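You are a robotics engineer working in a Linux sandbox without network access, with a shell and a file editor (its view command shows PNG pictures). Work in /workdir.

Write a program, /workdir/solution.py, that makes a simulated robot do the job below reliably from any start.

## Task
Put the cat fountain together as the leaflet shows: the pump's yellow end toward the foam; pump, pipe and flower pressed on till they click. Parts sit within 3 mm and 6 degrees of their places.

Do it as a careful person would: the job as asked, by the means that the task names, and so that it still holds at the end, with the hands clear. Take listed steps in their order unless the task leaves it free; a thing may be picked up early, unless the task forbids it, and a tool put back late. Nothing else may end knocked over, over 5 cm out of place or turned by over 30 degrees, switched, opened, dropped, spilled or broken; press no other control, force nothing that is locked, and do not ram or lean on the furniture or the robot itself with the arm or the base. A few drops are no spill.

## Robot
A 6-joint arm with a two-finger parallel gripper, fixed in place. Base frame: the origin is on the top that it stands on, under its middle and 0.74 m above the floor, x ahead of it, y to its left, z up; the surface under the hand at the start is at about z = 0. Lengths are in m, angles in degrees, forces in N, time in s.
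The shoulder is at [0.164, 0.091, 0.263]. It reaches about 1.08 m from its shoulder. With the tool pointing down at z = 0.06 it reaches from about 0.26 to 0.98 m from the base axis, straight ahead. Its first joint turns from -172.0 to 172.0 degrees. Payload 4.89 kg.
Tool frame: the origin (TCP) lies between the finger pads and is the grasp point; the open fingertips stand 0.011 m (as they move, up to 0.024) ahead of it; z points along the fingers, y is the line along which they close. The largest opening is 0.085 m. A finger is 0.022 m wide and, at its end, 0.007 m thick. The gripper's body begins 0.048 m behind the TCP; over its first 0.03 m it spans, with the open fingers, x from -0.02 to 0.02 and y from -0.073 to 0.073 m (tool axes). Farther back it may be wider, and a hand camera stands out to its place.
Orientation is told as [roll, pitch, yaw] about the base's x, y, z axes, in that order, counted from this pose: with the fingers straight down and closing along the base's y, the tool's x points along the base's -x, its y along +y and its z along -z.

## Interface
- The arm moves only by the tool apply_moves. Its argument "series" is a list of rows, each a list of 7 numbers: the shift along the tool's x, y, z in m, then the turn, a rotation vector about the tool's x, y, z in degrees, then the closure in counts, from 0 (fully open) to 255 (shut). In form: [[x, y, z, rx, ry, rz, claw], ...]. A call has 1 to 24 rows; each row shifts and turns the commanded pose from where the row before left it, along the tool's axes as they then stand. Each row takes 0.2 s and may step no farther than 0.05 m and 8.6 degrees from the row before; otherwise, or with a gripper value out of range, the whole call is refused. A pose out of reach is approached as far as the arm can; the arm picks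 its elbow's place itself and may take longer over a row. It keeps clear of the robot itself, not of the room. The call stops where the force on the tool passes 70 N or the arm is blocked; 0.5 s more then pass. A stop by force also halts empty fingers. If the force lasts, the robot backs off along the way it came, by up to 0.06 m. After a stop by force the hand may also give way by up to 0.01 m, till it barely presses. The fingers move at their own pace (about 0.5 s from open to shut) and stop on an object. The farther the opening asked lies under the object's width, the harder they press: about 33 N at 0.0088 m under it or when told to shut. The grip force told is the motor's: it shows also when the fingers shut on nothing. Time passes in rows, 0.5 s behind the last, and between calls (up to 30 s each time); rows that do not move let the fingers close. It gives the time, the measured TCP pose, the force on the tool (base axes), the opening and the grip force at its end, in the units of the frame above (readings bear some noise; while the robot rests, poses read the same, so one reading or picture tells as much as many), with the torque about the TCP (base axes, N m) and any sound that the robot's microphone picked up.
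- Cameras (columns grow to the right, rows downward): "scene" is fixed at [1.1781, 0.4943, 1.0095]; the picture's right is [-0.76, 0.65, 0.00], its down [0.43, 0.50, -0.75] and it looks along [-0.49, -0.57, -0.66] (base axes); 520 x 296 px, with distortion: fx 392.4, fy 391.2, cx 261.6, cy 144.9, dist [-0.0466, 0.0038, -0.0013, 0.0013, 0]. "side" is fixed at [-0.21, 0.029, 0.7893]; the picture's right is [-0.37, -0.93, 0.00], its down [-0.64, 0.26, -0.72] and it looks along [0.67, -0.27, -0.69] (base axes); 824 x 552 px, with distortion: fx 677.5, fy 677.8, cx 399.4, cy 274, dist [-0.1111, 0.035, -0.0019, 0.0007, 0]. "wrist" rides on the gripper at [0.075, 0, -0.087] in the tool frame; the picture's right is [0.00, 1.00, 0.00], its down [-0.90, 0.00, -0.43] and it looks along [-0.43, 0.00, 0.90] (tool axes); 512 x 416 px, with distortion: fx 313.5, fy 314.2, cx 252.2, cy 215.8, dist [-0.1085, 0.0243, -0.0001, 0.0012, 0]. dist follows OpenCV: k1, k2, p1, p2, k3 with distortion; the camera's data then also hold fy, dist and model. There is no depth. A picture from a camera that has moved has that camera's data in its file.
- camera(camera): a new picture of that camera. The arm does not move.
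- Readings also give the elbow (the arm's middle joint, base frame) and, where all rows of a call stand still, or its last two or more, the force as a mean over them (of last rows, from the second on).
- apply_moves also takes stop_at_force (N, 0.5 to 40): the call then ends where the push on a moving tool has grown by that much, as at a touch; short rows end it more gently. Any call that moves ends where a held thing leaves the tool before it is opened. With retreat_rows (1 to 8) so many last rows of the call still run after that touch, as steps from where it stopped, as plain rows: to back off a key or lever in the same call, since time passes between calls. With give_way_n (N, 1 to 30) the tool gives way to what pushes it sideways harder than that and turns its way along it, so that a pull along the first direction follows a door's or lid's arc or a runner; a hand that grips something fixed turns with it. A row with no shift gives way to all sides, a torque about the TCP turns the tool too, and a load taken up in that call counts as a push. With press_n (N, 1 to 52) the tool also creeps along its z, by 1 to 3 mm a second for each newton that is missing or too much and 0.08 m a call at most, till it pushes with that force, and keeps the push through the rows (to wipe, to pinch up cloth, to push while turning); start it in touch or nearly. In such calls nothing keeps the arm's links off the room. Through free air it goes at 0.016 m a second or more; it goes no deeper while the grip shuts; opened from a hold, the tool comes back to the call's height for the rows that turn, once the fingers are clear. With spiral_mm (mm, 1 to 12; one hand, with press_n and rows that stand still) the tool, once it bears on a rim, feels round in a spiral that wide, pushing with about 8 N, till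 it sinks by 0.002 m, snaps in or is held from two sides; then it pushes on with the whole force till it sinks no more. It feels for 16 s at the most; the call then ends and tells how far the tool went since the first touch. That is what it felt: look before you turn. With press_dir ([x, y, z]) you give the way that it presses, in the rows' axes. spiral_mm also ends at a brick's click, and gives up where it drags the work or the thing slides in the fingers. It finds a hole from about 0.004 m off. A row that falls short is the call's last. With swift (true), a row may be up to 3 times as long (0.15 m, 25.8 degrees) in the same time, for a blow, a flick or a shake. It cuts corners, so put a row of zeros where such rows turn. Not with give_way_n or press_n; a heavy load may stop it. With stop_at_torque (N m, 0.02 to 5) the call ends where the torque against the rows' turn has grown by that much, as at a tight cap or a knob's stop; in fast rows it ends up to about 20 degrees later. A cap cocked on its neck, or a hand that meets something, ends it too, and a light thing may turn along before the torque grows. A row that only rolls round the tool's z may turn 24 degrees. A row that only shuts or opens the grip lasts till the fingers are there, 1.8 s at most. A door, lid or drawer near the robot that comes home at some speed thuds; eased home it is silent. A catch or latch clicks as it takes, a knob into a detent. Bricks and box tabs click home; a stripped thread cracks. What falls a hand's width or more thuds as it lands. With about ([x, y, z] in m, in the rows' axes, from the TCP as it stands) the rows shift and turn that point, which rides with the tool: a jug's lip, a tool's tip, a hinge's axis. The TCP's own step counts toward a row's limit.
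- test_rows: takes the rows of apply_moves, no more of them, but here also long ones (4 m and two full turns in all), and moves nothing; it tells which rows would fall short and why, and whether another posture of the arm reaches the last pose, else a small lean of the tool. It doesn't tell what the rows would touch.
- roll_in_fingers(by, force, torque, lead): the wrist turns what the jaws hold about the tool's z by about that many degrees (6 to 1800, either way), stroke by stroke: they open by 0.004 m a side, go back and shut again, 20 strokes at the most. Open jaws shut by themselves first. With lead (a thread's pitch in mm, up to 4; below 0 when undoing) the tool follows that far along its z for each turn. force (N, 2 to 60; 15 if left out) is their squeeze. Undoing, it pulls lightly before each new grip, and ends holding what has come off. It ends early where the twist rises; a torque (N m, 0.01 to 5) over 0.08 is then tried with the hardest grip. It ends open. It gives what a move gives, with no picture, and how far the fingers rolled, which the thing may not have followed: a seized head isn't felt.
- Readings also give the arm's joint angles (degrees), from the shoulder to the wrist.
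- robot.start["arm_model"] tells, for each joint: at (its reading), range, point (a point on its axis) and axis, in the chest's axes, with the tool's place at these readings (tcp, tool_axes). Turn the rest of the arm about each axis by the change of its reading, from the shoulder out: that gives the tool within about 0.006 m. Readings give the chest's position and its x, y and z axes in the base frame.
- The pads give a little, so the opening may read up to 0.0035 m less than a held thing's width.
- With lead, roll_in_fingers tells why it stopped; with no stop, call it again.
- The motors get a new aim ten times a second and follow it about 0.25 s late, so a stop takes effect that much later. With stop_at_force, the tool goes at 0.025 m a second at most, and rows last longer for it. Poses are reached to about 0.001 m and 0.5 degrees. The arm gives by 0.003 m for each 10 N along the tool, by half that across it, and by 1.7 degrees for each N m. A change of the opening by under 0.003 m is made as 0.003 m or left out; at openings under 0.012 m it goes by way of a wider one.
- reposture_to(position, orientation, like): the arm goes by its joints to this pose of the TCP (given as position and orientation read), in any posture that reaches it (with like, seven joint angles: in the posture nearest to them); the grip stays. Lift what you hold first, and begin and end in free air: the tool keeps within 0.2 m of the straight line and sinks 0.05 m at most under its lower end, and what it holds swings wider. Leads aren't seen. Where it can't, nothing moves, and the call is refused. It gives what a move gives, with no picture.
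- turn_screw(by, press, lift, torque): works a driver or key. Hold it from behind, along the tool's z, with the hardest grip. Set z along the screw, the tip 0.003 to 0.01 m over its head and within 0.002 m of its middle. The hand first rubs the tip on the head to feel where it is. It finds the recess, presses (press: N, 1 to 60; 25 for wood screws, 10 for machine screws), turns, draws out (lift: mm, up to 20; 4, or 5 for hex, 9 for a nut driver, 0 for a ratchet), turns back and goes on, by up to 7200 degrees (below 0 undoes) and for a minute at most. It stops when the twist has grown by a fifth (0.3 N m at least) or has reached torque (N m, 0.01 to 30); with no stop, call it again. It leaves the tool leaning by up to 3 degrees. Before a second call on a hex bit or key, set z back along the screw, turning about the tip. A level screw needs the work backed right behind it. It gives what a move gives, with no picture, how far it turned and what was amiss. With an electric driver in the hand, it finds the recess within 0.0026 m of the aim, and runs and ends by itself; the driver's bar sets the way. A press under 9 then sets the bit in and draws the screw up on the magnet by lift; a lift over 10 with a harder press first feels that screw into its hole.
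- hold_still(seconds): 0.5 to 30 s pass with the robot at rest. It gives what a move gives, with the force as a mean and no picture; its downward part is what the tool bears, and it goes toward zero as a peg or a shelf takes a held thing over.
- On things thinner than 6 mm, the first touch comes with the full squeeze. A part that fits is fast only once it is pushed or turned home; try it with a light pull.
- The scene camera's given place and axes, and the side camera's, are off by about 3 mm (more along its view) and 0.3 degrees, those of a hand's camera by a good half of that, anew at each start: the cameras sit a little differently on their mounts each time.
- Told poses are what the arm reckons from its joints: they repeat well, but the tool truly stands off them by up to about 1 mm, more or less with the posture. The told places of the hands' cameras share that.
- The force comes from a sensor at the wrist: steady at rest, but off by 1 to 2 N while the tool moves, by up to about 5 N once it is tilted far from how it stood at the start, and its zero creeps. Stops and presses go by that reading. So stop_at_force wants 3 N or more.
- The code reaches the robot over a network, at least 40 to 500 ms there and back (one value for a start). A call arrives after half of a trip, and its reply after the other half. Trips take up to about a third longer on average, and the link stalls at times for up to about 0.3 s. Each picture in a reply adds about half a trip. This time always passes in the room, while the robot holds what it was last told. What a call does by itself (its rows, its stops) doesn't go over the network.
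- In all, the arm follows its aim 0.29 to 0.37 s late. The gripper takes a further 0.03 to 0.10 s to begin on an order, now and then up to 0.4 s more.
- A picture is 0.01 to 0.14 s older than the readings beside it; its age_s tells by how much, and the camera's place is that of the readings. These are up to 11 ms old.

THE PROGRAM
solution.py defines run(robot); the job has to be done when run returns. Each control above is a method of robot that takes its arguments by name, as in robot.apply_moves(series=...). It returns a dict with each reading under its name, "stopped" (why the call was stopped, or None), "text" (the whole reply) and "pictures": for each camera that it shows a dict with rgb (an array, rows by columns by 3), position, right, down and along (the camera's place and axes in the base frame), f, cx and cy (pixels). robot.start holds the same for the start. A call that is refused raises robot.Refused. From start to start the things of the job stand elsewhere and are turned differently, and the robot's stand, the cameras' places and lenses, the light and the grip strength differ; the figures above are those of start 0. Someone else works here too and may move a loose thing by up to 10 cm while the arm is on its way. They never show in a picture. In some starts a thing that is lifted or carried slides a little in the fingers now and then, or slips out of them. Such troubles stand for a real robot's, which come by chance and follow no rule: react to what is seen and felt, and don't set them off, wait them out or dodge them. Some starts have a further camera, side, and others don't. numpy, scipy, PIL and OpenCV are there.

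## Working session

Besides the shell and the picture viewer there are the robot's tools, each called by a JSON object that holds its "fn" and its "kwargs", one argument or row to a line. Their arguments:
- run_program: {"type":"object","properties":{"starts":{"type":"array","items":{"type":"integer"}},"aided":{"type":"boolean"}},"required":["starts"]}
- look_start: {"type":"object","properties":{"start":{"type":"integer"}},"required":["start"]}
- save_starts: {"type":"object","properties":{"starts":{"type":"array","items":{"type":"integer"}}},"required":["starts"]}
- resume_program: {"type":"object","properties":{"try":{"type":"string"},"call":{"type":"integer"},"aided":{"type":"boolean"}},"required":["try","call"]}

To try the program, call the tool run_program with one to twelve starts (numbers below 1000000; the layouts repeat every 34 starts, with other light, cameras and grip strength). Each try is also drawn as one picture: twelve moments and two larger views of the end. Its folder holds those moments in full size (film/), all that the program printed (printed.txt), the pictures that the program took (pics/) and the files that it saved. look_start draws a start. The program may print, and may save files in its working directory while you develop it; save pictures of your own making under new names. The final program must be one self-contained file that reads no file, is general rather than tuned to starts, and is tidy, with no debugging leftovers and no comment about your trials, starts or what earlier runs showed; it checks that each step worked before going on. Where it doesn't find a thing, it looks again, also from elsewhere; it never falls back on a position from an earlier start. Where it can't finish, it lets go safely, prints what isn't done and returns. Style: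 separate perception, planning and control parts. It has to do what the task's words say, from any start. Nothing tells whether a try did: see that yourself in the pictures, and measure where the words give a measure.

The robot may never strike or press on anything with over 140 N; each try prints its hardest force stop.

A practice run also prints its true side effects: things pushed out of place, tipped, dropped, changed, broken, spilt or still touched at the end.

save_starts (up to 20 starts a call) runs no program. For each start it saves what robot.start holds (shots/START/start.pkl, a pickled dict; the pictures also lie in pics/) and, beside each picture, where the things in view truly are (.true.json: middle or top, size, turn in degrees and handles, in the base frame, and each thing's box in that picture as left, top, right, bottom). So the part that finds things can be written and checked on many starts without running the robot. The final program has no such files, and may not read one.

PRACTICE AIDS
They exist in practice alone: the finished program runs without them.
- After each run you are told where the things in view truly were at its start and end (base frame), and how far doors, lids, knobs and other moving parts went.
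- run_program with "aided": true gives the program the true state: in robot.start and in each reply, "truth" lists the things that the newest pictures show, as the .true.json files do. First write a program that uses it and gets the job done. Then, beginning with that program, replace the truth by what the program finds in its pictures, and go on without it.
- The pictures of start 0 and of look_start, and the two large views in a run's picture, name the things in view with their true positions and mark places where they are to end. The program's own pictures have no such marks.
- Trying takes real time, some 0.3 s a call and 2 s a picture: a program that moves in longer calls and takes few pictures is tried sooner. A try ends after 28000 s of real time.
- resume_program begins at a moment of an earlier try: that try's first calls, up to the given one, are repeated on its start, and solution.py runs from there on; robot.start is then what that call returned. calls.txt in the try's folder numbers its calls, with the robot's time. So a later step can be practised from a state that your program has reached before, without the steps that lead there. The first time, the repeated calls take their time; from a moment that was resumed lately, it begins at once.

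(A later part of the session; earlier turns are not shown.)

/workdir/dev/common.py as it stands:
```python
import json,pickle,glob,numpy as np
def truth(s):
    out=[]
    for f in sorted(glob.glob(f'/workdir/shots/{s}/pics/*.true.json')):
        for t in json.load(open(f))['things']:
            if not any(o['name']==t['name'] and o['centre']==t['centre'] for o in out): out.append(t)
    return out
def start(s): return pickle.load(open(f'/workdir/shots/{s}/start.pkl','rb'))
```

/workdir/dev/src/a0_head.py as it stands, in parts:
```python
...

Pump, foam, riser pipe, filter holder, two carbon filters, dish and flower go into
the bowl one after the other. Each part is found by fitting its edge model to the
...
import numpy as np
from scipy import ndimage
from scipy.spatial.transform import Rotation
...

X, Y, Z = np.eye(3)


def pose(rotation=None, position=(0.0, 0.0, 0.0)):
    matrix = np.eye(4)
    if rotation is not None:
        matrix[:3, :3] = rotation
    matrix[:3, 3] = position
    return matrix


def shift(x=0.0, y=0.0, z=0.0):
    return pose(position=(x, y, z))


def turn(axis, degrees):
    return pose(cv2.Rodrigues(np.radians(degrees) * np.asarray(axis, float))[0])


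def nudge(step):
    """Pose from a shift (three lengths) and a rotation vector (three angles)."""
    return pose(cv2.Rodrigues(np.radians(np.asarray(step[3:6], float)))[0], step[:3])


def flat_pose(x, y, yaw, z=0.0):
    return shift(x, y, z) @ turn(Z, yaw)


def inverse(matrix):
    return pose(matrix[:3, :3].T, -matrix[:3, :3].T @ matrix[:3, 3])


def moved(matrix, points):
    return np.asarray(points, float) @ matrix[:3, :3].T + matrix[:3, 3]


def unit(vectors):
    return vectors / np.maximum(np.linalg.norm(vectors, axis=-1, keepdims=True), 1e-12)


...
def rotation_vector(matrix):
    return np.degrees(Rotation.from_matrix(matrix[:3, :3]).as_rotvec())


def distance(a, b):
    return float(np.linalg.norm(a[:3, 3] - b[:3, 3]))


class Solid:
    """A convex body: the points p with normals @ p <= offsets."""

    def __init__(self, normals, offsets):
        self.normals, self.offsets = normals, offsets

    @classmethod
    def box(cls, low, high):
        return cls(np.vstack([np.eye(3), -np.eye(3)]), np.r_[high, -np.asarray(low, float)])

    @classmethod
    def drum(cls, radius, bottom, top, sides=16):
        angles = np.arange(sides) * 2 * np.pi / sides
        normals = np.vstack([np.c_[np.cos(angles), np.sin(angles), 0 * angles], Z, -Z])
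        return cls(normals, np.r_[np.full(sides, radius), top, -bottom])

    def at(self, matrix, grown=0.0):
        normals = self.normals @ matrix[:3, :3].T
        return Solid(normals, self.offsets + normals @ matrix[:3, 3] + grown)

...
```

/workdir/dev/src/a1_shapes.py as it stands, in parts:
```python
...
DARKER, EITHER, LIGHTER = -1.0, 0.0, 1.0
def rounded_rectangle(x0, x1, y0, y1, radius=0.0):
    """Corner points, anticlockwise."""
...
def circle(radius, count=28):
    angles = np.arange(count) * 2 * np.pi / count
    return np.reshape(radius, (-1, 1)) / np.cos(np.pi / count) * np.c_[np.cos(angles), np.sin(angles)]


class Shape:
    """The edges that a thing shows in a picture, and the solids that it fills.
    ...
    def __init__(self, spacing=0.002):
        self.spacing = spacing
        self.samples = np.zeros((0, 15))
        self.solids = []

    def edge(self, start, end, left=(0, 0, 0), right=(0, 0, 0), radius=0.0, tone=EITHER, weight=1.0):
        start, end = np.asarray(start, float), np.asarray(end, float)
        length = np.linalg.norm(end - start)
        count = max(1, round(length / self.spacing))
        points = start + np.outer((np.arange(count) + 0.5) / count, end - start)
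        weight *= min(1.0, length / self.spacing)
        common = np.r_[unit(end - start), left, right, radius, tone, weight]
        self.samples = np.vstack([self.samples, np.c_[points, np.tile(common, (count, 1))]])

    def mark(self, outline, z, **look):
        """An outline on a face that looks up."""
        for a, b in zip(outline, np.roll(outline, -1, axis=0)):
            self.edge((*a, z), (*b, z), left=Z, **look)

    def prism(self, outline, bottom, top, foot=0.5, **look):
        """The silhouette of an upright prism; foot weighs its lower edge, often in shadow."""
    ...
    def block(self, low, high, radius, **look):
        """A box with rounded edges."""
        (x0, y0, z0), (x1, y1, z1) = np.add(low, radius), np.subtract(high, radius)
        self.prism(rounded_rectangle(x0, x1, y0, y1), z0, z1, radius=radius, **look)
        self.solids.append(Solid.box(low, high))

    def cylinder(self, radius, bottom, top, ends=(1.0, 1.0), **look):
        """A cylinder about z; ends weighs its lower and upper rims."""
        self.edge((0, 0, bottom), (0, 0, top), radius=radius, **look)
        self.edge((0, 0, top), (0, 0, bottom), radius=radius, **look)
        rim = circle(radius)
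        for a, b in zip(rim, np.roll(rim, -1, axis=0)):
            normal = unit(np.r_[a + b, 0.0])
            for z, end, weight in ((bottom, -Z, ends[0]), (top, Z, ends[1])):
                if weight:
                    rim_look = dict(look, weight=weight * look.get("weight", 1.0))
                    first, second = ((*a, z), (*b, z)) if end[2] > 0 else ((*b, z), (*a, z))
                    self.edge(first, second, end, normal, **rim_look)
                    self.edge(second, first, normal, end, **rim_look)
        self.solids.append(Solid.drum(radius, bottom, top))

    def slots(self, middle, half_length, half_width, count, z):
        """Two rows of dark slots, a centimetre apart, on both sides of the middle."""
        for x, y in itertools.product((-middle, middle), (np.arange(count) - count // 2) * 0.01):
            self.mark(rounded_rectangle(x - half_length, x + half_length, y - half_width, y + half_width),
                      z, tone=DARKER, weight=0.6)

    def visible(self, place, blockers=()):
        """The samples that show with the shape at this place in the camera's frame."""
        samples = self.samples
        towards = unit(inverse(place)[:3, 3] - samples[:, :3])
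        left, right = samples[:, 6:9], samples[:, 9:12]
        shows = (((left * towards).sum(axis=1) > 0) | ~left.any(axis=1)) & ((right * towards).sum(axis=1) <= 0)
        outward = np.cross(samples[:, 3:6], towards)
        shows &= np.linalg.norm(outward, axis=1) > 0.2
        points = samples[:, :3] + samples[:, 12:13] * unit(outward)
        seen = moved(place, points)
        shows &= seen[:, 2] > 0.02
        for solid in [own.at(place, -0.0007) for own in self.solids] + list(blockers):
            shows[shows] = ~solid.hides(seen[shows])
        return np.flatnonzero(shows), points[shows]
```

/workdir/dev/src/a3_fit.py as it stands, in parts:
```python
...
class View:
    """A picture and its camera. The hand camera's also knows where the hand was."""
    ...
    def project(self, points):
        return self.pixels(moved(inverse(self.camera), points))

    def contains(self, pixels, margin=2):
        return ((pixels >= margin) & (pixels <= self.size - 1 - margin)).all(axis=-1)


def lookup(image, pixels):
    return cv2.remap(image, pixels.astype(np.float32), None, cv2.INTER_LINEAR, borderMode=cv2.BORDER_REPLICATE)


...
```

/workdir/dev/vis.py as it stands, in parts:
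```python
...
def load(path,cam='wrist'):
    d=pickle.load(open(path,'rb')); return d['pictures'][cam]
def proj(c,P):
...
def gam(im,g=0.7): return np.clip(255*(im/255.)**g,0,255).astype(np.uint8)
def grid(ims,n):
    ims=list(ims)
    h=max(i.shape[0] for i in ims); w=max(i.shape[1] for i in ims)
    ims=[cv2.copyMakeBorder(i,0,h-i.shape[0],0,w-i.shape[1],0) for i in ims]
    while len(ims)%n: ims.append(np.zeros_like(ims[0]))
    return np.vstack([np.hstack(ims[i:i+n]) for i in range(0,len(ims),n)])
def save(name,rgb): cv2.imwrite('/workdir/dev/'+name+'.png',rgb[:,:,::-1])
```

View /workdir/dev/a.png

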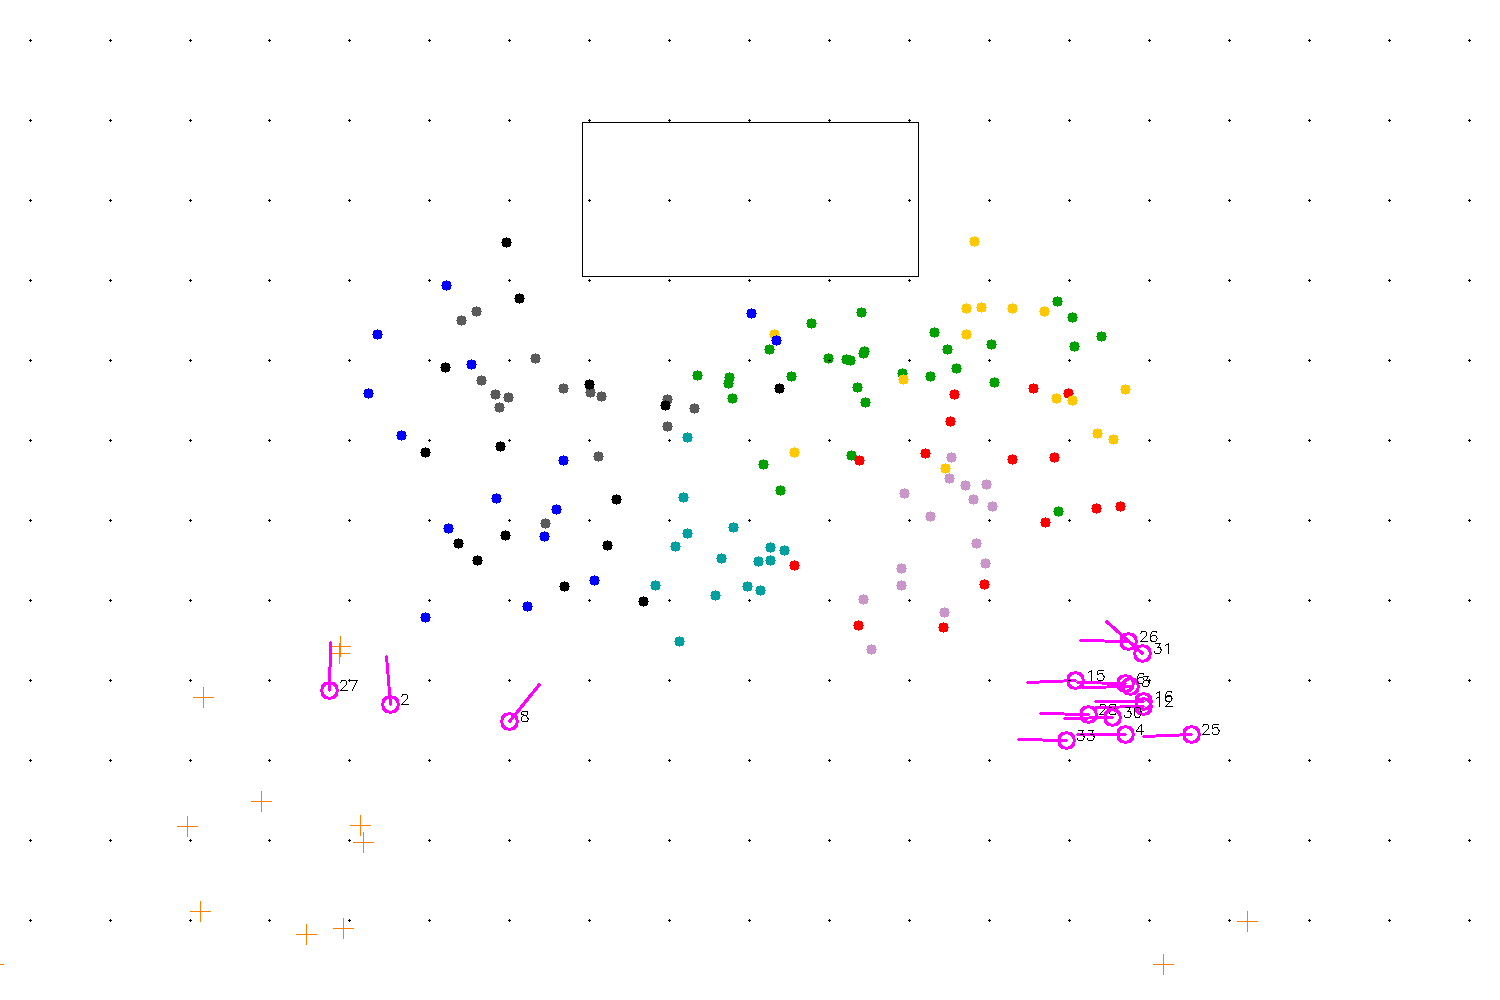

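```bash
cd /workdir/dev; python3 - <<'E'
import re
p='src/a1_shapes.py'; s=open(p).read()
s=s.replace("own.at(place, -0.0007)","own.at(place, -0.0015)")
s=s.replace("""        self.samples = np.zeros((0, 15))
        self.solids = []
""","""        self.samples = np.zeros((0, 15))
        self.solids = []
        self.spots = []
""")
s=s.replace("""        start, end = np.asarray(start, float), np.asarray(end, float)
        length""","""        if not weight:
            return
        start, end = np.asarray(start, float), np.asarray(end, float)
        length""")
s=s.replace("""                if weight:
                    rim_look = dict(look, weight=weight * look.get("weight", 1.0))
                    first, second = ((*a, z), (*b, z)) if end[2] > 0 else ((*b, z), (*a, z))
                    self.edge(first, second, end, normal, **rim_look)
                    self.edge(second, first, normal, end, **rim_look)
""","""                rim_look = dict(look, weight=weight * look.get("weight", 1.0))
                first, second = ((*a, z), (*b, z)) if end[2] > 0 else ((*b, z), (*a, z))
                self.edge(first, second, end, normal, **rim_look)
                self.edge(second, first, normal, end, **rim_look)
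""")
open(p,'w').write(s)
p='src/a0_head.py'; s=open(p).read()
s=s.replace("""X, Y, Z = np.eye(3)
""","""X, Y, Z = np.eye(3)
""")
s=s.replace("""class Solid:
    \"\"\"A convex body: the points p with normals @ p <= offsets.\"\"\"

    def __init__(self, normals, offsets):
        self.normals, self.offsets = normals, offsets

    @classmethod
    def box(cls, low, high):
        return cls(np.vstack([np.eye(3), -np.eye(3)]), np.r_[high, -np.asarray(low, float)])
""","""def raised(matrix, height):
    return shift(z=height) @ matrix


def between(a, b, share):
    step = inverse(a) @ b
    return a @ nudge(share * np.r_[step[:3, 3], rotation_vector(step)])


def turn_between(a, b):
    return float(np.linalg.norm(rotation_vector(inverse(a) @ b)))


class Solid:
    \"\"\"A convex body: the points p with normals @ p <= offsets.\"\"\"

    def __init__(self, normals, offsets):
        self.normals, self.offsets = normals, offsets

    @classmethod
    def box(cls, low, high):
        return cls(np.vstack([np.eye(3), -np.eye(3)]), np.r_[np.maximum(low, high), -np.minimum(low, high)])
""")
open(p,'w').write(s)
E
cat > src/a1b_hand.py <<'E'
# ======================================================================================
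# Hand model
# ======================================================================================

WIDEST = 0.0853
PAD = 0.011
POINTING_DOWN = pose(np.diag([-1.0, 1.0, -1.0]))


def tip_reach(opening):
    """How far the fingertips stand ahead of the tool's origin; they swing on an arc."""
    return np.sqrt(0.0571 ** 2 - (0.0376 - (0.085 - opening) / 2) ** 2) - 0.032


def hand_balls(opening):
    """The hand as rows of x, y, z and radius in the tool's frame."""
    inner, tip = opening / 2, tip_reach(opening)
    outline = np.array([(0.02, 0.007, -0.06), (PAD, inner, tip - 0.0375), (PAD, inner, tip), (PAD, inner + 0.007, tip),
                        (0.0135, inner + 0.013, tip - 0.02), (0.0135, inner + 0.018, tip - 0.0375),
                        (0.0195, inner + 0.032, tip - 0.051), (0.02, 0.07, -0.075)])
    rail = np.vstack([np.linspace(a, b, 2 + int(np.linalg.norm(b - a) / 0.008)) for a, b in zip(outline, outline[1:])])
    fingers = np.vstack([rail * (x, y, 1) for x in (-1, 0, 1) for y in (-1, 1)])
    palm = [(0, 0, -0.068, 0.02), (0, 0, -0.1, 0.041), (0, 0, -0.13, 0.041), (0, 0, -0.16, 0.041)]
    camera = [(0.079, 0, -0.097, 0.03), (0.05, 0, -0.125, 0.025)]
    return np.vstack([np.c_[fingers, np.zeros(len(fingers))], palm, camera])


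def hand_solids(opening):
    """What the hand hides from its own camera, in the tool's frame."""
    inner, tip = opening / 2, tip_reach(opening)
    solids = [Solid.box((-0.04, -0.04, -0.2), (0.021, 0.04, -0.047))]
    for side in (-1, 1):
        solids.append(Solid.box((-0.0125, side * (inner - 0.0003), tip - 0.04), (0.0125, side * (inner + 0.014), tip + 0.001)))
        solids.append(Solid.box((-0.02, side * (inner - 0.002), -0.08), (0.02, side * (inner + 0.033), tip - 0.036)))
    return solids


E
cat > src/a2_parts.py <<'E'
# A way to hold a part: the tool's pose in the part's frame, the part's width there,
# and how much less it is liked than the best way.
Hold = namedtuple("Hold", "tool width cost")


def pinches(x, y, lowest, width, yaws, cost=0.0, rest=np.eye(4), leans=range(-45, 46, 5)):
    """Holds on a part in a rest pose, with the pads no lower than the given height.

    The jaws close along y turned by each yaw, and the hand leans about that line.
    """
    holds = []
    for yaw, lean in itertools.product(yaws, leans):
        height = lowest + PAD * (abs(np.cos(np.radians(lean))) + abs(np.sin(np.radians(lean))))
        tool = flat_pose(x, y, yaw, height) @ turn(Y, lean) @ POINTING_DOWN @ shift(z=PAD - tip_reach(width))
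        holds.append(Hold(inverse(rest) @ tool, width, cost))
    return holds


@dataclass(eq=False)
class Kind:
    """A kind of part. Its frame lies in the middle of its underside."""
    name: str
    shape: Shape
    period: float                                # the turn about z after which it is the same
    holds: list = field(default_factory=list)
    rests: list = field(default_factory=lambda: [np.eye(4)])
    entry: float = 0.0                           # height over its seat at which it can first touch
    clicks: bool = False
    soft: bool = False


def make_bowl():
    shape = Shape(0.003)
    shape.prism(rounded_rectangle(-0.098, 0.098, -0.073, 0.073, 0.009), 0.067, 0.068, foot=0.0, radius=0.002)
    shape.spacing = 0.002
    shape.mark(rounded_rectangle(-0.0278, 0.052, -0.0215, 0.0215), 0.014)
    shape.mark(rounded_rectangle(-0.025, 0.025, -0.019, 0.019), 0.014)
    shape.mark(rounded_rectangle(0.0297, 0.0493, -0.019, 0.019), 0.014)
    shape.solids.append(Solid.box((-0.1, -0.075, 0.0), (0.1, 0.075, 0.004)))
    for side in (-1, 1):
        shape.solids.append(Solid.box((-0.1, side * 0.071, 0.0), (0.1, side * 0.075, 0.07)))
        shape.solids.append(Solid.box((side * 0.096, -0.075, 0.0), (side * 0.1, 0.075, 0.07)))
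        shape.solids.append(Solid.box((-0.028, side * 0.019, 0.0), (0.052, side * 0.0215, 0.014)))
    return Kind("bowl", shape, 360)


def make_pump():
    shape = Shape(0.0015)
    shape.block((-0.024, -0.018, 0.0), (0.0145, 0.018, 0.032), 0.0023, tone=DARKER)
    shape.block((0.0145, -0.018, 0.0), (0.024, 0.018, 0.032), 0.002)
    shape.cylinder(0.0055, 0.032, 0.04, ends=(0, 1), weight=0.4)
    holds = pinches(0, 0, 0.013, 0.036, (0, 180)) + pinches(0, 0, 0.013, 0.048, (90, 270), cost=0.3)
    return Kind("pump", shape, 360, holds, entry=0.01, clicks=True)


def make_foam():
    shape = Shape(0.0015)
    shape.block((-0.009, -0.018, 0.0), (0.009, 0.018, 0.028), 0.0018)
    holds = pinches(0, 0, 0.013, 0.036, (0, 180)) + pinches(0, 0, 0.013, 0.018, (90, 270), cost=0.3)
    return Kind("foam", shape, 180, holds, entry=0.01, soft=True)


def make_pipe():
    shape = Shape(0.0015)
    shape.cylinder(0.012, 0.0, 0.009)
    shape.cylinder(0.009, 0.009, 0.066, ends=(0, 1))
    shape.cylinder(0.005, 0.066, 0.0745, ends=(0, 1))
    lying = shift(z=0.0106) @ turn(Y, 92.6) @ shift(z=-0.0375)
    holds = pinches(0.012, 0, 0.0025, 0.018, (0, 180), rest=lying, leans=range(-60, 61, 5))
    return Kind("pipe", shape, 15, holds, [lying], entry=0.008, clicks=True)


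def make_holder():
    shape = Shape(0.003)
    shape.prism(rounded_rectangle(-0.094, 0.094, -0.069, 0.069, 0.006), 0.0, 0.004, tone=LIGHTER)
    shape.solids.append(Solid.box((-0.094, -0.069, 0.0), (0.094, 0.069, 0.004)))
    shape.slots(0.055, 0.014, 0.0014, 9, 0.004)
    shape.mark(circle(0.0098), 0.03, tone=DARKER)
    shape.cylinder(0.0158, 0.004, 0.03, ends=(0, 1), weight=0.3)
    holds = pinches(0, 0, 0.0125, 0.032, (90, 270)) + pinches(0, 0, 0.0125, 0.032, range(0, 360, 15), cost=1.0)
    return Kind("holder", shape, 180, holds, entry=0.062)


def make_filter():
    shape = Shape(0.003)
    shape.prism(rounded_rectangle(-0.02, 0.02, -0.049, 0.049, 0.003), 0.001, 0.015, radius=0.001)
    shape.solids.append(Solid.box((-0.021, -0.05, 0.0), (0.021, 0.05, 0.016)))
    shape.mark(rounded_rectangle(-0.017, 0.017, -0.046, 0.046), 0.016, tone=DARKER)
    holds = [hold for y in (-0.03, 0.0, 0.03) for hold in pinches(0, y, 0.0065, 0.042, (90, 270))]
    return Kind("filter", shape, 180, holds, entry=0.018)


def make_dish():
    shape = Shape(0.003)
    shape.prism(rounded_rectangle(-0.0986, 0.0986, -0.0736, 0.0736), 0.005, 0.0165, weight=0.5)
    shape.solids.append(Solid.box((-0.1, -0.075, 0.003), (0.1, 0.075, 0.0095)))
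    shape.slots(0.069, 0.009, 0.0012, 7, 0.0095)
    shape.mark(circle(0.017), 0.034, tone=DARKER)
    shape.cylinder(0.022, 0.0095, 0.034, ends=(0, 1), weight=0.3)
    holds = pinches(0, 0, 0.014, 0.044, (90, 270)) + pinches(0, 0, 0.014, 0.044, range(0, 360, 15), cost=1.0)
    return Kind("dish", shape, 180, holds, entry=0.048)


def make_flower():
    shape = Shape(0.0015)
    waves = 6 * np.arange(60) * 2 * np.pi / 60
    petals = circle(0.0234 - 0.0025 * np.cos(waves) + 0.0002 * np.cos(2 * waves), 60)
    shape.prism(petals, 0.0118, 0.0175, foot=1.0, radius=0.0018, tone=LIGHTER)
    shape.solids += [Solid.drum(0.0225, 0.01, 0.0193), Solid.drum(0.01, 0.0, 0.01)]
    shape.cylinder(0.0108, 0.021, 0.027, tone=DARKER)
    return Kind("flower", shape, 60, pinches(0, 0, 0.007, 0.0475, range(30, 360, 60)), entry=0.009, clicks=True)


def make_leaflet():
    """The leaflet leans on its own stand, just in front of a wall."""
    shape = Shape(0.008)
    corners = [(-0.21, -0.095, 0.0), (0.21, -0.095, 0.0), (0.21, 0.055, 0.265), (-0.21, 0.055, 0.265)]
    face = unit(np.array([0.0, -0.265, 0.15]))
    for a, b in zip(corners, np.roll(corners, -1, axis=0)):
        shape.edge(a, b, left=face, tone=LIGHTER)
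    body = Solid.box((-0.21, -0.095, 0.0), (0.21, 0.1, 0.265))
    shape.solids.append(Solid(np.vstack([body.normals, face]), np.r_[body.offsets, face @ corners[0]]))
    return Kind("leaflet", shape, 360)


BOWL, PUMP, FOAM, PIPE = make_bowl(), make_pump(), make_foam(), make_pipe()
HOLDER, FILTER, DISH, FLOWER = make_holder(), make_filter(), make_dish(), make_flower()
LEAFLET = make_leaflet()

# The leaflet's steps: each part with its seat in the bowl's frame.
Step = namedtuple("Step", "name kind seat")
STEPS = (
    Step("pump", PUMP, shift(0.0, 0.0, 0.004)),
    Step("foam", FOAM, shift(0.0395, 0.0, 0.004)),
    Step("pipe", PIPE, shift(0.0, 0.0, 0.036)),
    Step("filter holder", HOLDER, shift(0.0, 0.0, 0.046)),
    Step("first filter", FILTER, shift(0.055, 0.0, 0.05)),
    Step("second filter", FILTER, shift(-0.055, 0.0, 0.05)),
    Step("dish", DISH, shift(0.0, 0.0, 0.064)),
    Step("flower", FLOWER, shift(0.0, 0.0, 0.102)),
)


@dataclass(eq=False)
class Thing:
    """A thing in the room, where it was last seen."""
    kind: Kind
    pose: np.ndarray

    def solids(self):
        return [solid.at(self.pose) for solid in self.kind.shape.solids]


E
cat > src/a5_plan.py <<'E'
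# ======================================================================================
# Planning: the arm and the room
# ======================================================================================

SHOULDER = np.array([0.06, 0.0, 0.2631])
UPPER_ARM, FOREARM, SIDE_STEP, WRIST_LINK, HAND_LENGTH = 0.425, 0.392, 0.134, 0.1, 0.242
JOINTS_LOW = np.array([-168.0, -30.0, 14.0, -60.0, 20.0, -171.0])
JOINTS_HIGH = np.array([168.0, 108.0, 157.5, 268.0, 160.0, 171.0])
TABLE = Solid.box((-3, -3, -1), (3, 3, 0))
STAND = [Solid.box((-0.15, -0.22, 0.0), (0.15, 0.13, 0.1)), Solid.drum(0.075, 0.0, 0.2).at(shift(0.06))]
POLE = Solid.drum(0.035, 0.0, 1.2).at(shift(-0.09, -0.165))
ROW_LENGTH, ROW_TURN = 0.04, 7.5


def cross(a, b):
    return np.array([a[1] * b[2] - a[2] * b[1], a[2] * b[0] - a[0] * b[2], a[0] * b[1] - a[1] * b[0]])


def joints_for(tool):
    """The elbow-up joint angles for a tool pose, or None."""
    ahead = tool[:3, 2]
    wrist = tool[:3, 3] - HAND_LENGTH * ahead - SHOULDER
    radius = np.hypot(wrist[0], wrist[1])
    if radius < SIDE_STEP + 0.01:
        return None
    pan = np.arctan2(wrist[1], wrist[0]) - np.arcsin(SIDE_STEP / radius)
    out, side = np.array([np.cos(pan), np.sin(pan), 0.0]), np.array([-np.sin(pan), np.cos(pan), 0.0])
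    link = unit(cross(ahead, side))
    far, high = (wrist - WRIST_LINK * link) @ out, wrist[2] - WRIST_LINK * link[2]
    cosine = (far ** 2 + high ** 2 - UPPER_ARM ** 2 - FOREARM ** 2) / (2 * UPPER_ARM * FOREARM)
    if abs(cosine) > 1:
        return None
    elbow = np.arccos(cosine)
    lift = np.arctan2(far, high) - np.arctan2(FOREARM * np.sin(elbow), UPPER_ARM + FOREARM * cosine)
    pitch = lift + elbow + np.pi / 2 - np.arctan2(link @ out, link[2])
    roll = np.arctan2(cross(tool[:3, 0], link) @ ahead, -link @ tool[:3, 0])
    return np.degrees([pan, lift, elbow, pitch, np.arccos(np.clip(ahead @ side, -1, 1)), roll])


def balls(start, end, radius, count):
    return np.c_[np.linspace(start, end, count), np.full(count, radius)]


def posture(joints):
    """The tool's pose, and the shoulder with the upper arm, the forearm and the wrist as balls."""
    pan, lift, elbow, pitch, swing, roll = np.radians(joints)
    out, side = np.array([np.cos(pan), np.sin(pan), 0.0]), np.array([-np.sin(pan), np.cos(pan), 0.0])
    upper, lower, link = (out * np.sin(angle) + Z * np.cos(angle)
                          for angle in (lift, lift + elbow, lift + elbow + np.pi / 2 - pitch))
    bend = SHOULDER + UPPER_ARM * upper
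    end = bend + FOREARM * lower
    wrist = end + SIDE_STEP * side + WRIST_LINK * link
    ahead = side * np.cos(swing) + cross(side, link) * np.sin(swing)
    x = -link * np.cos(roll) - cross(ahead, link) * np.sin(roll)
    tool = pose(np.column_stack([x, cross(ahead, x), ahead]), wrist + HAND_LENGTH * ahead)
    near = np.vstack([balls(SHOULDER, SHOULDER + 0.16 * side, 0.06, 4), balls(SHOULDER - 0.1 * Z, SHOULDER, 0.06, 3),
                      balls(SHOULDER + 0.138 * side, bend + 0.138 * side, 0.052, 9)])
    middle = np.vstack([balls(bend, bend + 0.138 * side, 0.06, 4), balls(bend, end, 0.04, 9)])
    far = np.vstack([balls(end - 0.013 * side, end + 0.127 * side, 0.042, 4),
                     balls(wrist - 0.11 * link, wrist + 0.01 * link, 0.042, 4),
                     balls(wrist - 0.02 * ahead, wrist + 0.07 * ahead, 0.042, 3)])
    return tool, near, middle, far


class Bodies:
    """Many solids, to be measured against many balls at once."""

    def __init__(self, solids):
        self.normals = np.vstack([solid.normals for solid in solids])
        self.offsets = np.concatenate([solid.offsets for solid in solids])
        self.firsts = np.cumsum([0] + [len(solid.offsets) for solid in solids[:-1]])

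    def gap(self, rows):
        gaps = np.maximum.reduceat(self.normals @ rows[:, :3].T - self.offsets[:, None], self.firsts)
        return float((gaps.min(axis=0) - rows[:, 3]).min())


def straight(start, goal, length=ROW_LENGTH):
    """Poses along the straight line to the goal, one for each row."""
    count = int(np.ceil(max(distance(start, goal) / length, turn_between(start, goal) / ROW_TURN, 1)))
    return [between(start, goal, (index + 1) / count) for index in range(count)]


class Space:
    """Where the hand can be among some solids, at one opening and with what it holds."""

    MARGIN = 0.025
    STAND, POLE = Bodies(STAND), Bodies([POLE])

    def __init__(self, solids, opening, load=np.zeros((0, 3))):
        self.room = Bodies([TABLE] + solids)
        self.hand = np.vstack([hand_balls(opening), np.c_[load, np.zeros(len(load))]])

    def clearance(self, tool):
        """The gap to the room; below zero also where the arm cannot take this pose."""
        joints = joints_for(tool)
        if joints is None or (joints < JOINTS_LOW).any() or (joints > JOINTS_HIGH).any():
            return -1.0
        _, near, middle, far = posture(joints)
        hand = np.c_[moved(tool, self.hand[:, :3]), self.hand[:, 3]]
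        outer = np.vstack([hand, far])
        own = min((spatial.distance.cdist(outer[:, :3], near[:, :3]) - outer[:, 3:] - near[:, 3]).min(),
                  self.STAND.gap(outer), self.POLE.gap(np.vstack([outer, middle, near])))
        if own < 0.018:
            return -1.0
        thick = hand[:, 3] > 0
        return min(self.room.gap(hand[~thick]), self.room.gap(np.vstack([hand[thick], far, middle])) - 0.008)

    def least_clearance(self, start, goal):
        least = self.clearance(start)
        for tool in straight(start, goal, 0.012):
            if least < 0:
                break
            least = min(least, self.clearance(tool))
        return least

    def _sweep(self, start, goal, needed):
        """The poses of a move by the joints, one for each row, or None if it comes too close."""
        first, last = joints_for(start), joints_for(goal)
        if first is None or last is None:
            return None
        rough = [posture(joints)[0] for joints in np.linspace(first, last, 9)]
        rows = 8 * max(max(distance(a, b) / ROW_LENGTH, turn_between(a, b) / ROW_TURN) for a, b in zip(rough, rough[1:]))
        tools = [posture(joints)[0] for joints in np.linspace(first, last, 2 * int(rows + 1) + 1)[1:]]
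        if all(self.clearance(tool) >= needed(tool) for tool in tools[::-1]):
            return tools[1::2]
        return None

    def route(self, start, goal):
        """A clear way to the goal, as direct as may be, or None."""
        ends = [(end, self.clearance(end) - 0.002) for end in (start, goal)]
        if ends[1][1] < -0.002:
            return None

        def needed(tool):
            return min([self.MARGIN] + [gap + 0.25 * distance(tool, end) if gap > -0.5 else
                                        (gap if distance(tool, end) < 0.06 else self.MARGIN) for end, gap in ends])

        exits = [(via, self._sweep(start, via, needed)) for via in detours(start)]
        entries = [(via, self._sweep(via, goal, needed)) for via in detours(goal)]
        pairs = itertools.product([(start, [])] + exits, [(goal, [])] + entries)
        pairs = [(a, b, out, back) for (a, out), (b, back) in pairs if out is not None and back is not None]
        for a, b, out, back in sorted(pairs, key=lambda pair: distance(start, pair[0]) + distance(pair[1], goal)):
            middle = self._sweep(a, b, needed)
            if middle is not None:
                return out + middle + back
        return None


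def detours(tool):
    """Poses by which to leave or reach a tight one: higher up, and upright at an easy radius."""
    vias = [raised(tool, height) for height in (0.04, 0.09, 0.15)] + [tool @ shift(z=-0.06)]
    joints = joints_for(tool)
    if joints is not None:
        for lift, elbow in ((0.0, 122.0), (-3.0, 105.0), (20.0, 88.0)):
            vias.append(posture([joints[0], lift, elbow, lift + elbow, 90.0, joints[5]])[0])
    return vias


E
sed -i 's/from scipy import ndimage/from scipy import ndimage, spatial/' src/a0_head.py
cat > lib.py <<'E'
import glob,os
def source(skip=()):
    return ''.join(open(f).read() for f in sorted(glob.glob('/workdir/dev/src/a*.py')) if os.path.basename(f)[:2] not in skip)
E
mv src/a1b_hand.py src/a0b_hand.py; mv src/a0_head.py src/a0a_head.py
cat > t_self.py <<'E'
import lib; exec(lib.source())
import pickle,re,time,collections
from common import *
for s in range(0,34):
    d=start(s); T=pose(Rotation.from_euler('xyz',d['orientation'],degrees=True).as_matrix(),d['position'])@POINTING_DOWN
    j=joints_for(T); e=np.abs(j-np.delete(d['joint angles'],2)).max(); f=np.abs(posture(j)[0]-T).max()
    if e>0.25 or f>1e-9: print(s,e,f)
    if s==0: t=time.time(); sp=Space([],0.085); [sp.clearance(T) for _ in range(200)]; print('ms',(time.time()-t)*5,len(sp.hand))
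    if Space([],0.085).clearance(T)<0: print('start blocked',s,j)
D=pickle.load(open('../runs/006_start17/selfcol.pkl','rb'))
TABLE=Solid.box((-3,-3,-2),(3,3,-1)); sp=Space([],0.085); c=collections.Counter()
for way,text in D:
    m=re.search(r'\(row (\d+): ([^;]*);',text)
    if not m: continue
    k=int(m.group(1))-1
    if k<4: continue
    ok=[sp.clearance(pose(R,p))>0 for p,R in way[:k+1]]
    n=0
    while n<=k and not ok[k-n]: n+=1
    c[min(n,6)]+=1
    if n==0: print(m.group(2),np.round(joints_for(pose(way[k][1],way[k][0]))),np.round(way[k][0],2))
print(sorted(c.items()), np.linalg.norm(D[0][0][-1][0]-D[0][0][-2][0]))
E
python3 t_self.py
```

```text
ms 0.38539886474609375 210
start blocked 19 [-114.29573866   42.35448842   51.72873004   93.99214701   90.04130365
 -114.39570583]
start blocked 32 [-117.45213938   42.84477766   44.21089276   87.14441007   89.95389927
 -117.45210368]
the arm would meet the robot's body [-45.  -7. 135.  74.  93. 108.] [0.23 0.01 0.22]
the arm would meet the robot's body [-27.  52. 157. 207. 145. 117.] [ 0.25 -0.17  0.04]
the arm would meet the robot's body [-37.  56. 155. 232. 142. 145.] [ 0.26 -0.22  0.06]
the arm would meet the robot's body [-82. -25. 143.  82.  72.  32.] [ 0.28 -0.08  0.22]
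the arm would meet the robot's body [ -7.  57. 152. 216. 145.  70.] [ 0.33 -0.1   0.02]
the arm would meet the robot's body [  56.   51.  157.  238.   93. -140.] [0.16 0.36 0.02]
the arm would meet the robot's body [-41. -12. 140.  76. 112.  56.] [ 0.17 -0.04  0.22]
the arm would meet the robot's body [  5.  55. 156. 245. 113. 139.] [0.41 0.07 0.04]
the arm would meet the robot's body [-104.   52.  157.  226.   53.   63.] [ 0.26 -0.35  0.02]
[(0, 9), (1, 44), (2, 164), (3, 56), (4, 34), (5, 11), (6, 19)] 0.01700000000000002
```

```bash
cd /workdir/dev; cat > t_pole.py <<'E'
import lib; exec(lib.source())
from common import *
from vis import gam,grid,save
ims=[]
for s in (19,32,1,9,2,22,14,31,26):
    d=start(s); v=View(d['pictures']['scene']); im=gam(v.rgb,0.7).copy()
    P=np.c_[np.full(30,-.09),np.full(30,-.165),np.linspace(0.1,0.9,30)]
    B=np.array([(-.15,-.22,.1),(.15,-.22,.1),(.15,.13,.1),(-.15,.13,.1)])
    for u in v.project(np.vstack([P]+[np.linspace(a,b,12) for a,b in zip(B,np.roll(B,1,0))])): cv2.circle(im,tuple(u.astype(int)),1,(255,0,0),-1)
    cv2.putText(im,str(s),(5,20),0,0.7,(255,0,0),2); ims.append(im)
save('a',grid(ims,3))
E
python3 t_pole.py
```

```text
(no output)
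```

View /workdir/dev/a.png

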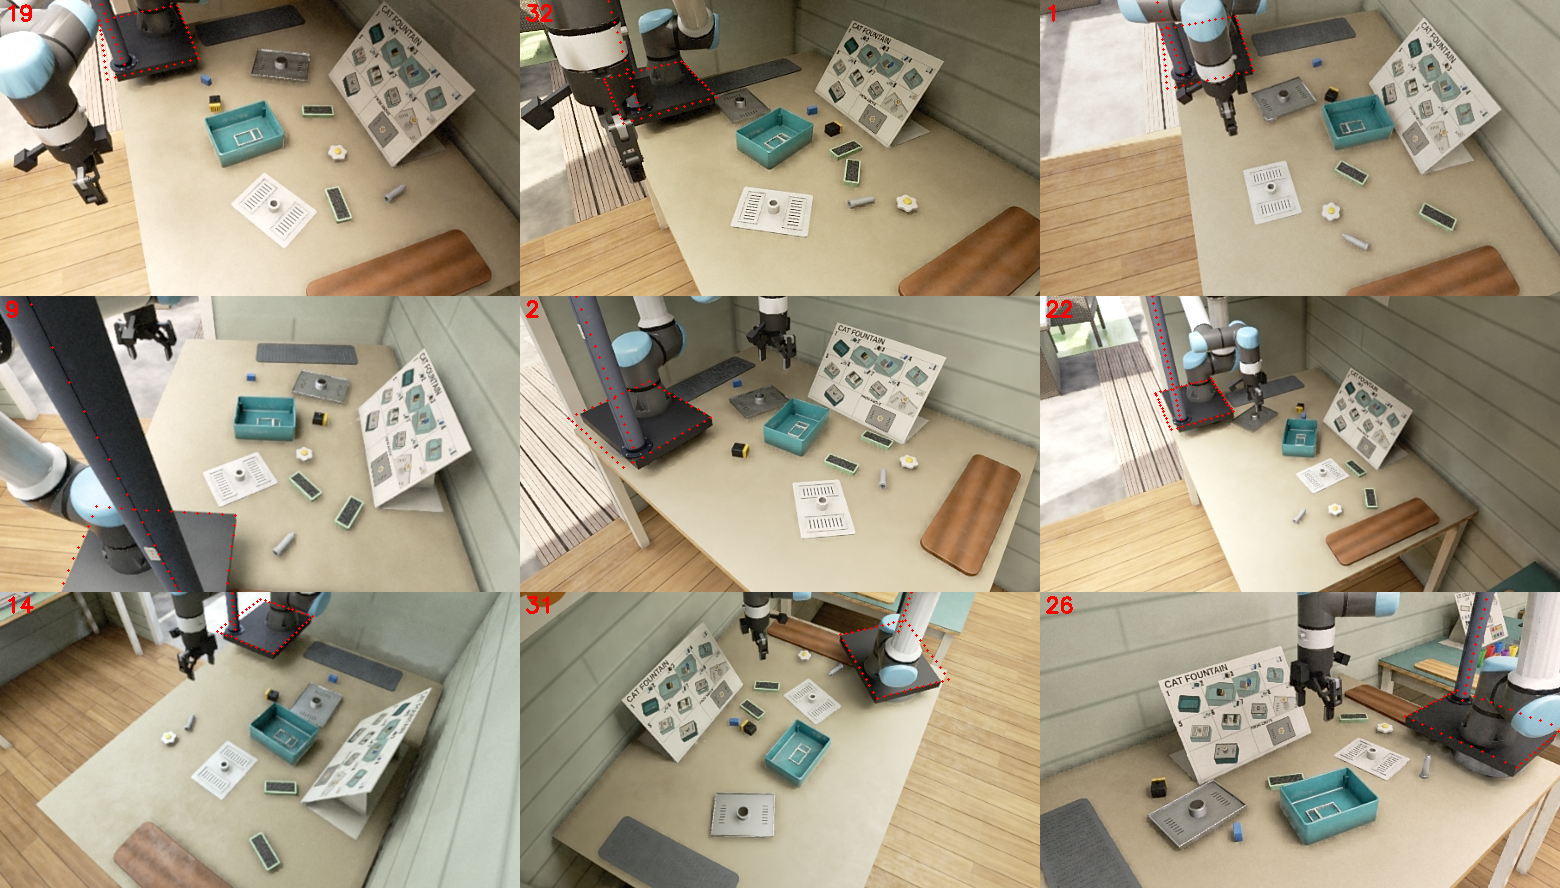

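```bash
cd /workdir/dev; cat >> common.py <<'E'
NAMES={'fountain bowl':'bowl','fountain pump':'pump','foam strainer':'foam','riser pipe':'pipe','filter holder':'holder','carbon filter':'filter','drinking dish':'dish','flower spout':'flower','leaflet':'leaflet'}
def things(s,G,T=None):
    out=[]
    for t in (truth(s) if T is None else T):
        if t['name'] in NAMES:
            k=G[NAMES[t['name']].upper()]; out.append(G['Thing'](k,G['flat_pose'](*t['centre'][:2],t['yaw'])@k.rests[0]))
    return out
E
cat > t_col.py <<'E'
import lib; exec(lib.source())
from common import *
import collections
S={'teal':('bowl',[(x,y,.004) for x in(-.06,0,.07) for y in(-.035,.035)]),'black':('pump',[(-.015,.008,.032),(-.015,-.008,.032),(.009,.011,.032)]),'pyel':('pump',[(.0195,y,.032) for y in(-.01,0,.01)]),
'blue':('foam',[(0,y,.028) for y in(-.01,0,.01)]),'pipe':('pipe',[(-.004,0,z) for z in(.02,.035,.05)]),'holder':('holder',[(0,.045,.004),(0,-.045,.004),(.05,.06,.004)]),
'carbon':('filter',[(0,y,.016) for y in(-.03,0,.03)]),'green':('filter',[(x,y,.016) for x in(-.019,.019) for y in(-.03,0,.03)]),'dish':('dish',[(0,.045,.01),(0,-.045,.01),(.04,.04,.01)]),'fyel':('flower',[(0,0,.027)]),'petal':('flower',[(0,.02,.019),(0,-.02,.019),(.017,.01,.019),(-.017,-.01,.019)]),
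'table':('foam',[(.035,0,0),(-.035,0,0),(0,.045,0),(0,-.045,0)]),'table2':('pipe',[(.01,.03,.02),(.01,-.03,.02),(.01,.03,.06),(.01,-.03,.06)])}
col=dict(teal=(0,160,160),black=(0,0,0),pyel=(255,150,0),blue=(0,0,255),pipe=(255,0,0),holder=(255,0,255),carbon=(90,90,90),green=(0,200,0),dish=(120,60,200),fyel=(200,200,0),petal=(255,170,200),table=(150,100,40),table2=(150,100,40))
im=np.full((900,1600,3),255,np.uint8)
for s in range(34):
    T=things(s,globals()); d=start(s)
    for cam in d['pictures']:
        v=View(d['pictures'][cam]); rgb=cv2.GaussianBlur(v.rgb,(0,0),0.7)
        g=np.array([(x,y,0) for x in np.arange(-.4,.41,.02) for y in np.arange(-.4,.41,.02)]); g=moved([t for t in T if t.kind is BOWL][0].pose,g); u=v.project(g); u=u[v.contains(u)]
        ref=np.median(lookup(rgb,u[None])[0],0) if len(u)>30 else np.median(rgb,(0,1))
        if cam=='wrist': print(s,ref.round(),end=' ')
        for n,(k,P) in S.items():
            for t in T:
                if t.kind.name!=k: continue
                u=v.project(moved(t.pose,P))
                if not v.contains(u).all() or (cam=='wrist' and (u[:,1]>250).any()): continue
                c=np.median(lookup(rgb,u[None])[0],0); L=np.log((c+6)/(ref+6))
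                a,b,l=L[0]-L[1],L[2]-L[1],L[1]
                r=4 if cam=='wrist' else 2
                cv2.circle(im,(int(560+a*350),int(400-b*300)),r,col[n],-1); cv2.circle(im,(int(1400+l*200),int(400-b*300)),r,col[n],-1)
for x in np.arange(-3,3,.2):
    for y in np.arange(-2,2,.2):
        if -1.6<x<.7: cv2.circle(im,(int(560+x*350),int(400-y*300)),1 if abs(x)+abs(y)>.01 else 6,(0,0,0),1)
        if -2.7<x: cv2.circle(im,(int(1400+x*200),int(400-y*300)),1 if abs(x)+abs(y)>.01 else 6,(0,0,0),1)
for i,(n,c) in enumerate(col.items()): cv2.putText(im,n,(5,600+20*i),0,.6,c,2)
cv2.imwrite('a.png',im[:,:,::-1])
E
python3 t_col.py
```

```text
0 [155. 143. 117.] 1 [148. 127.  97.] 2 [ 93. 100.  83.] 3 [121. 107.  80.] 4 [172. 155. 125.] 5 [120. 110.  89.] 6 [169. 155. 121.] 7 [153. 141. 111.] 8 [138. 125.  98.] 9 [197. 193. 165.] 10 [143. 127.  88.] 11 [182. 167. 132.] 12 [161. 144. 109.] 13 [203. 180. 141.] 14 [142. 131. 101.] 15 [177. 156. 126.] 16 [191. 170. 128.] 17 [171. 159. 126.] 18 [121. 104.  75.] 19 [166. 143. 105.] 20 [124. 112.  84.] 21 [146. 132. 105.] 22 [144. 127.  95.] 23 [126. 122.  96.] 24 [194. 167. 119.] 25 [155. 140. 117.] 26 [151. 145. 121.] 27 [167. 159. 131.] 28 [80. 84. 70.] 29 [126. 110.  88.] 30 [123. 122. 104.] 31 [127. 124.  96.] 32 [157. 146. 107.] 33 [176. 174. 151.] 
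```

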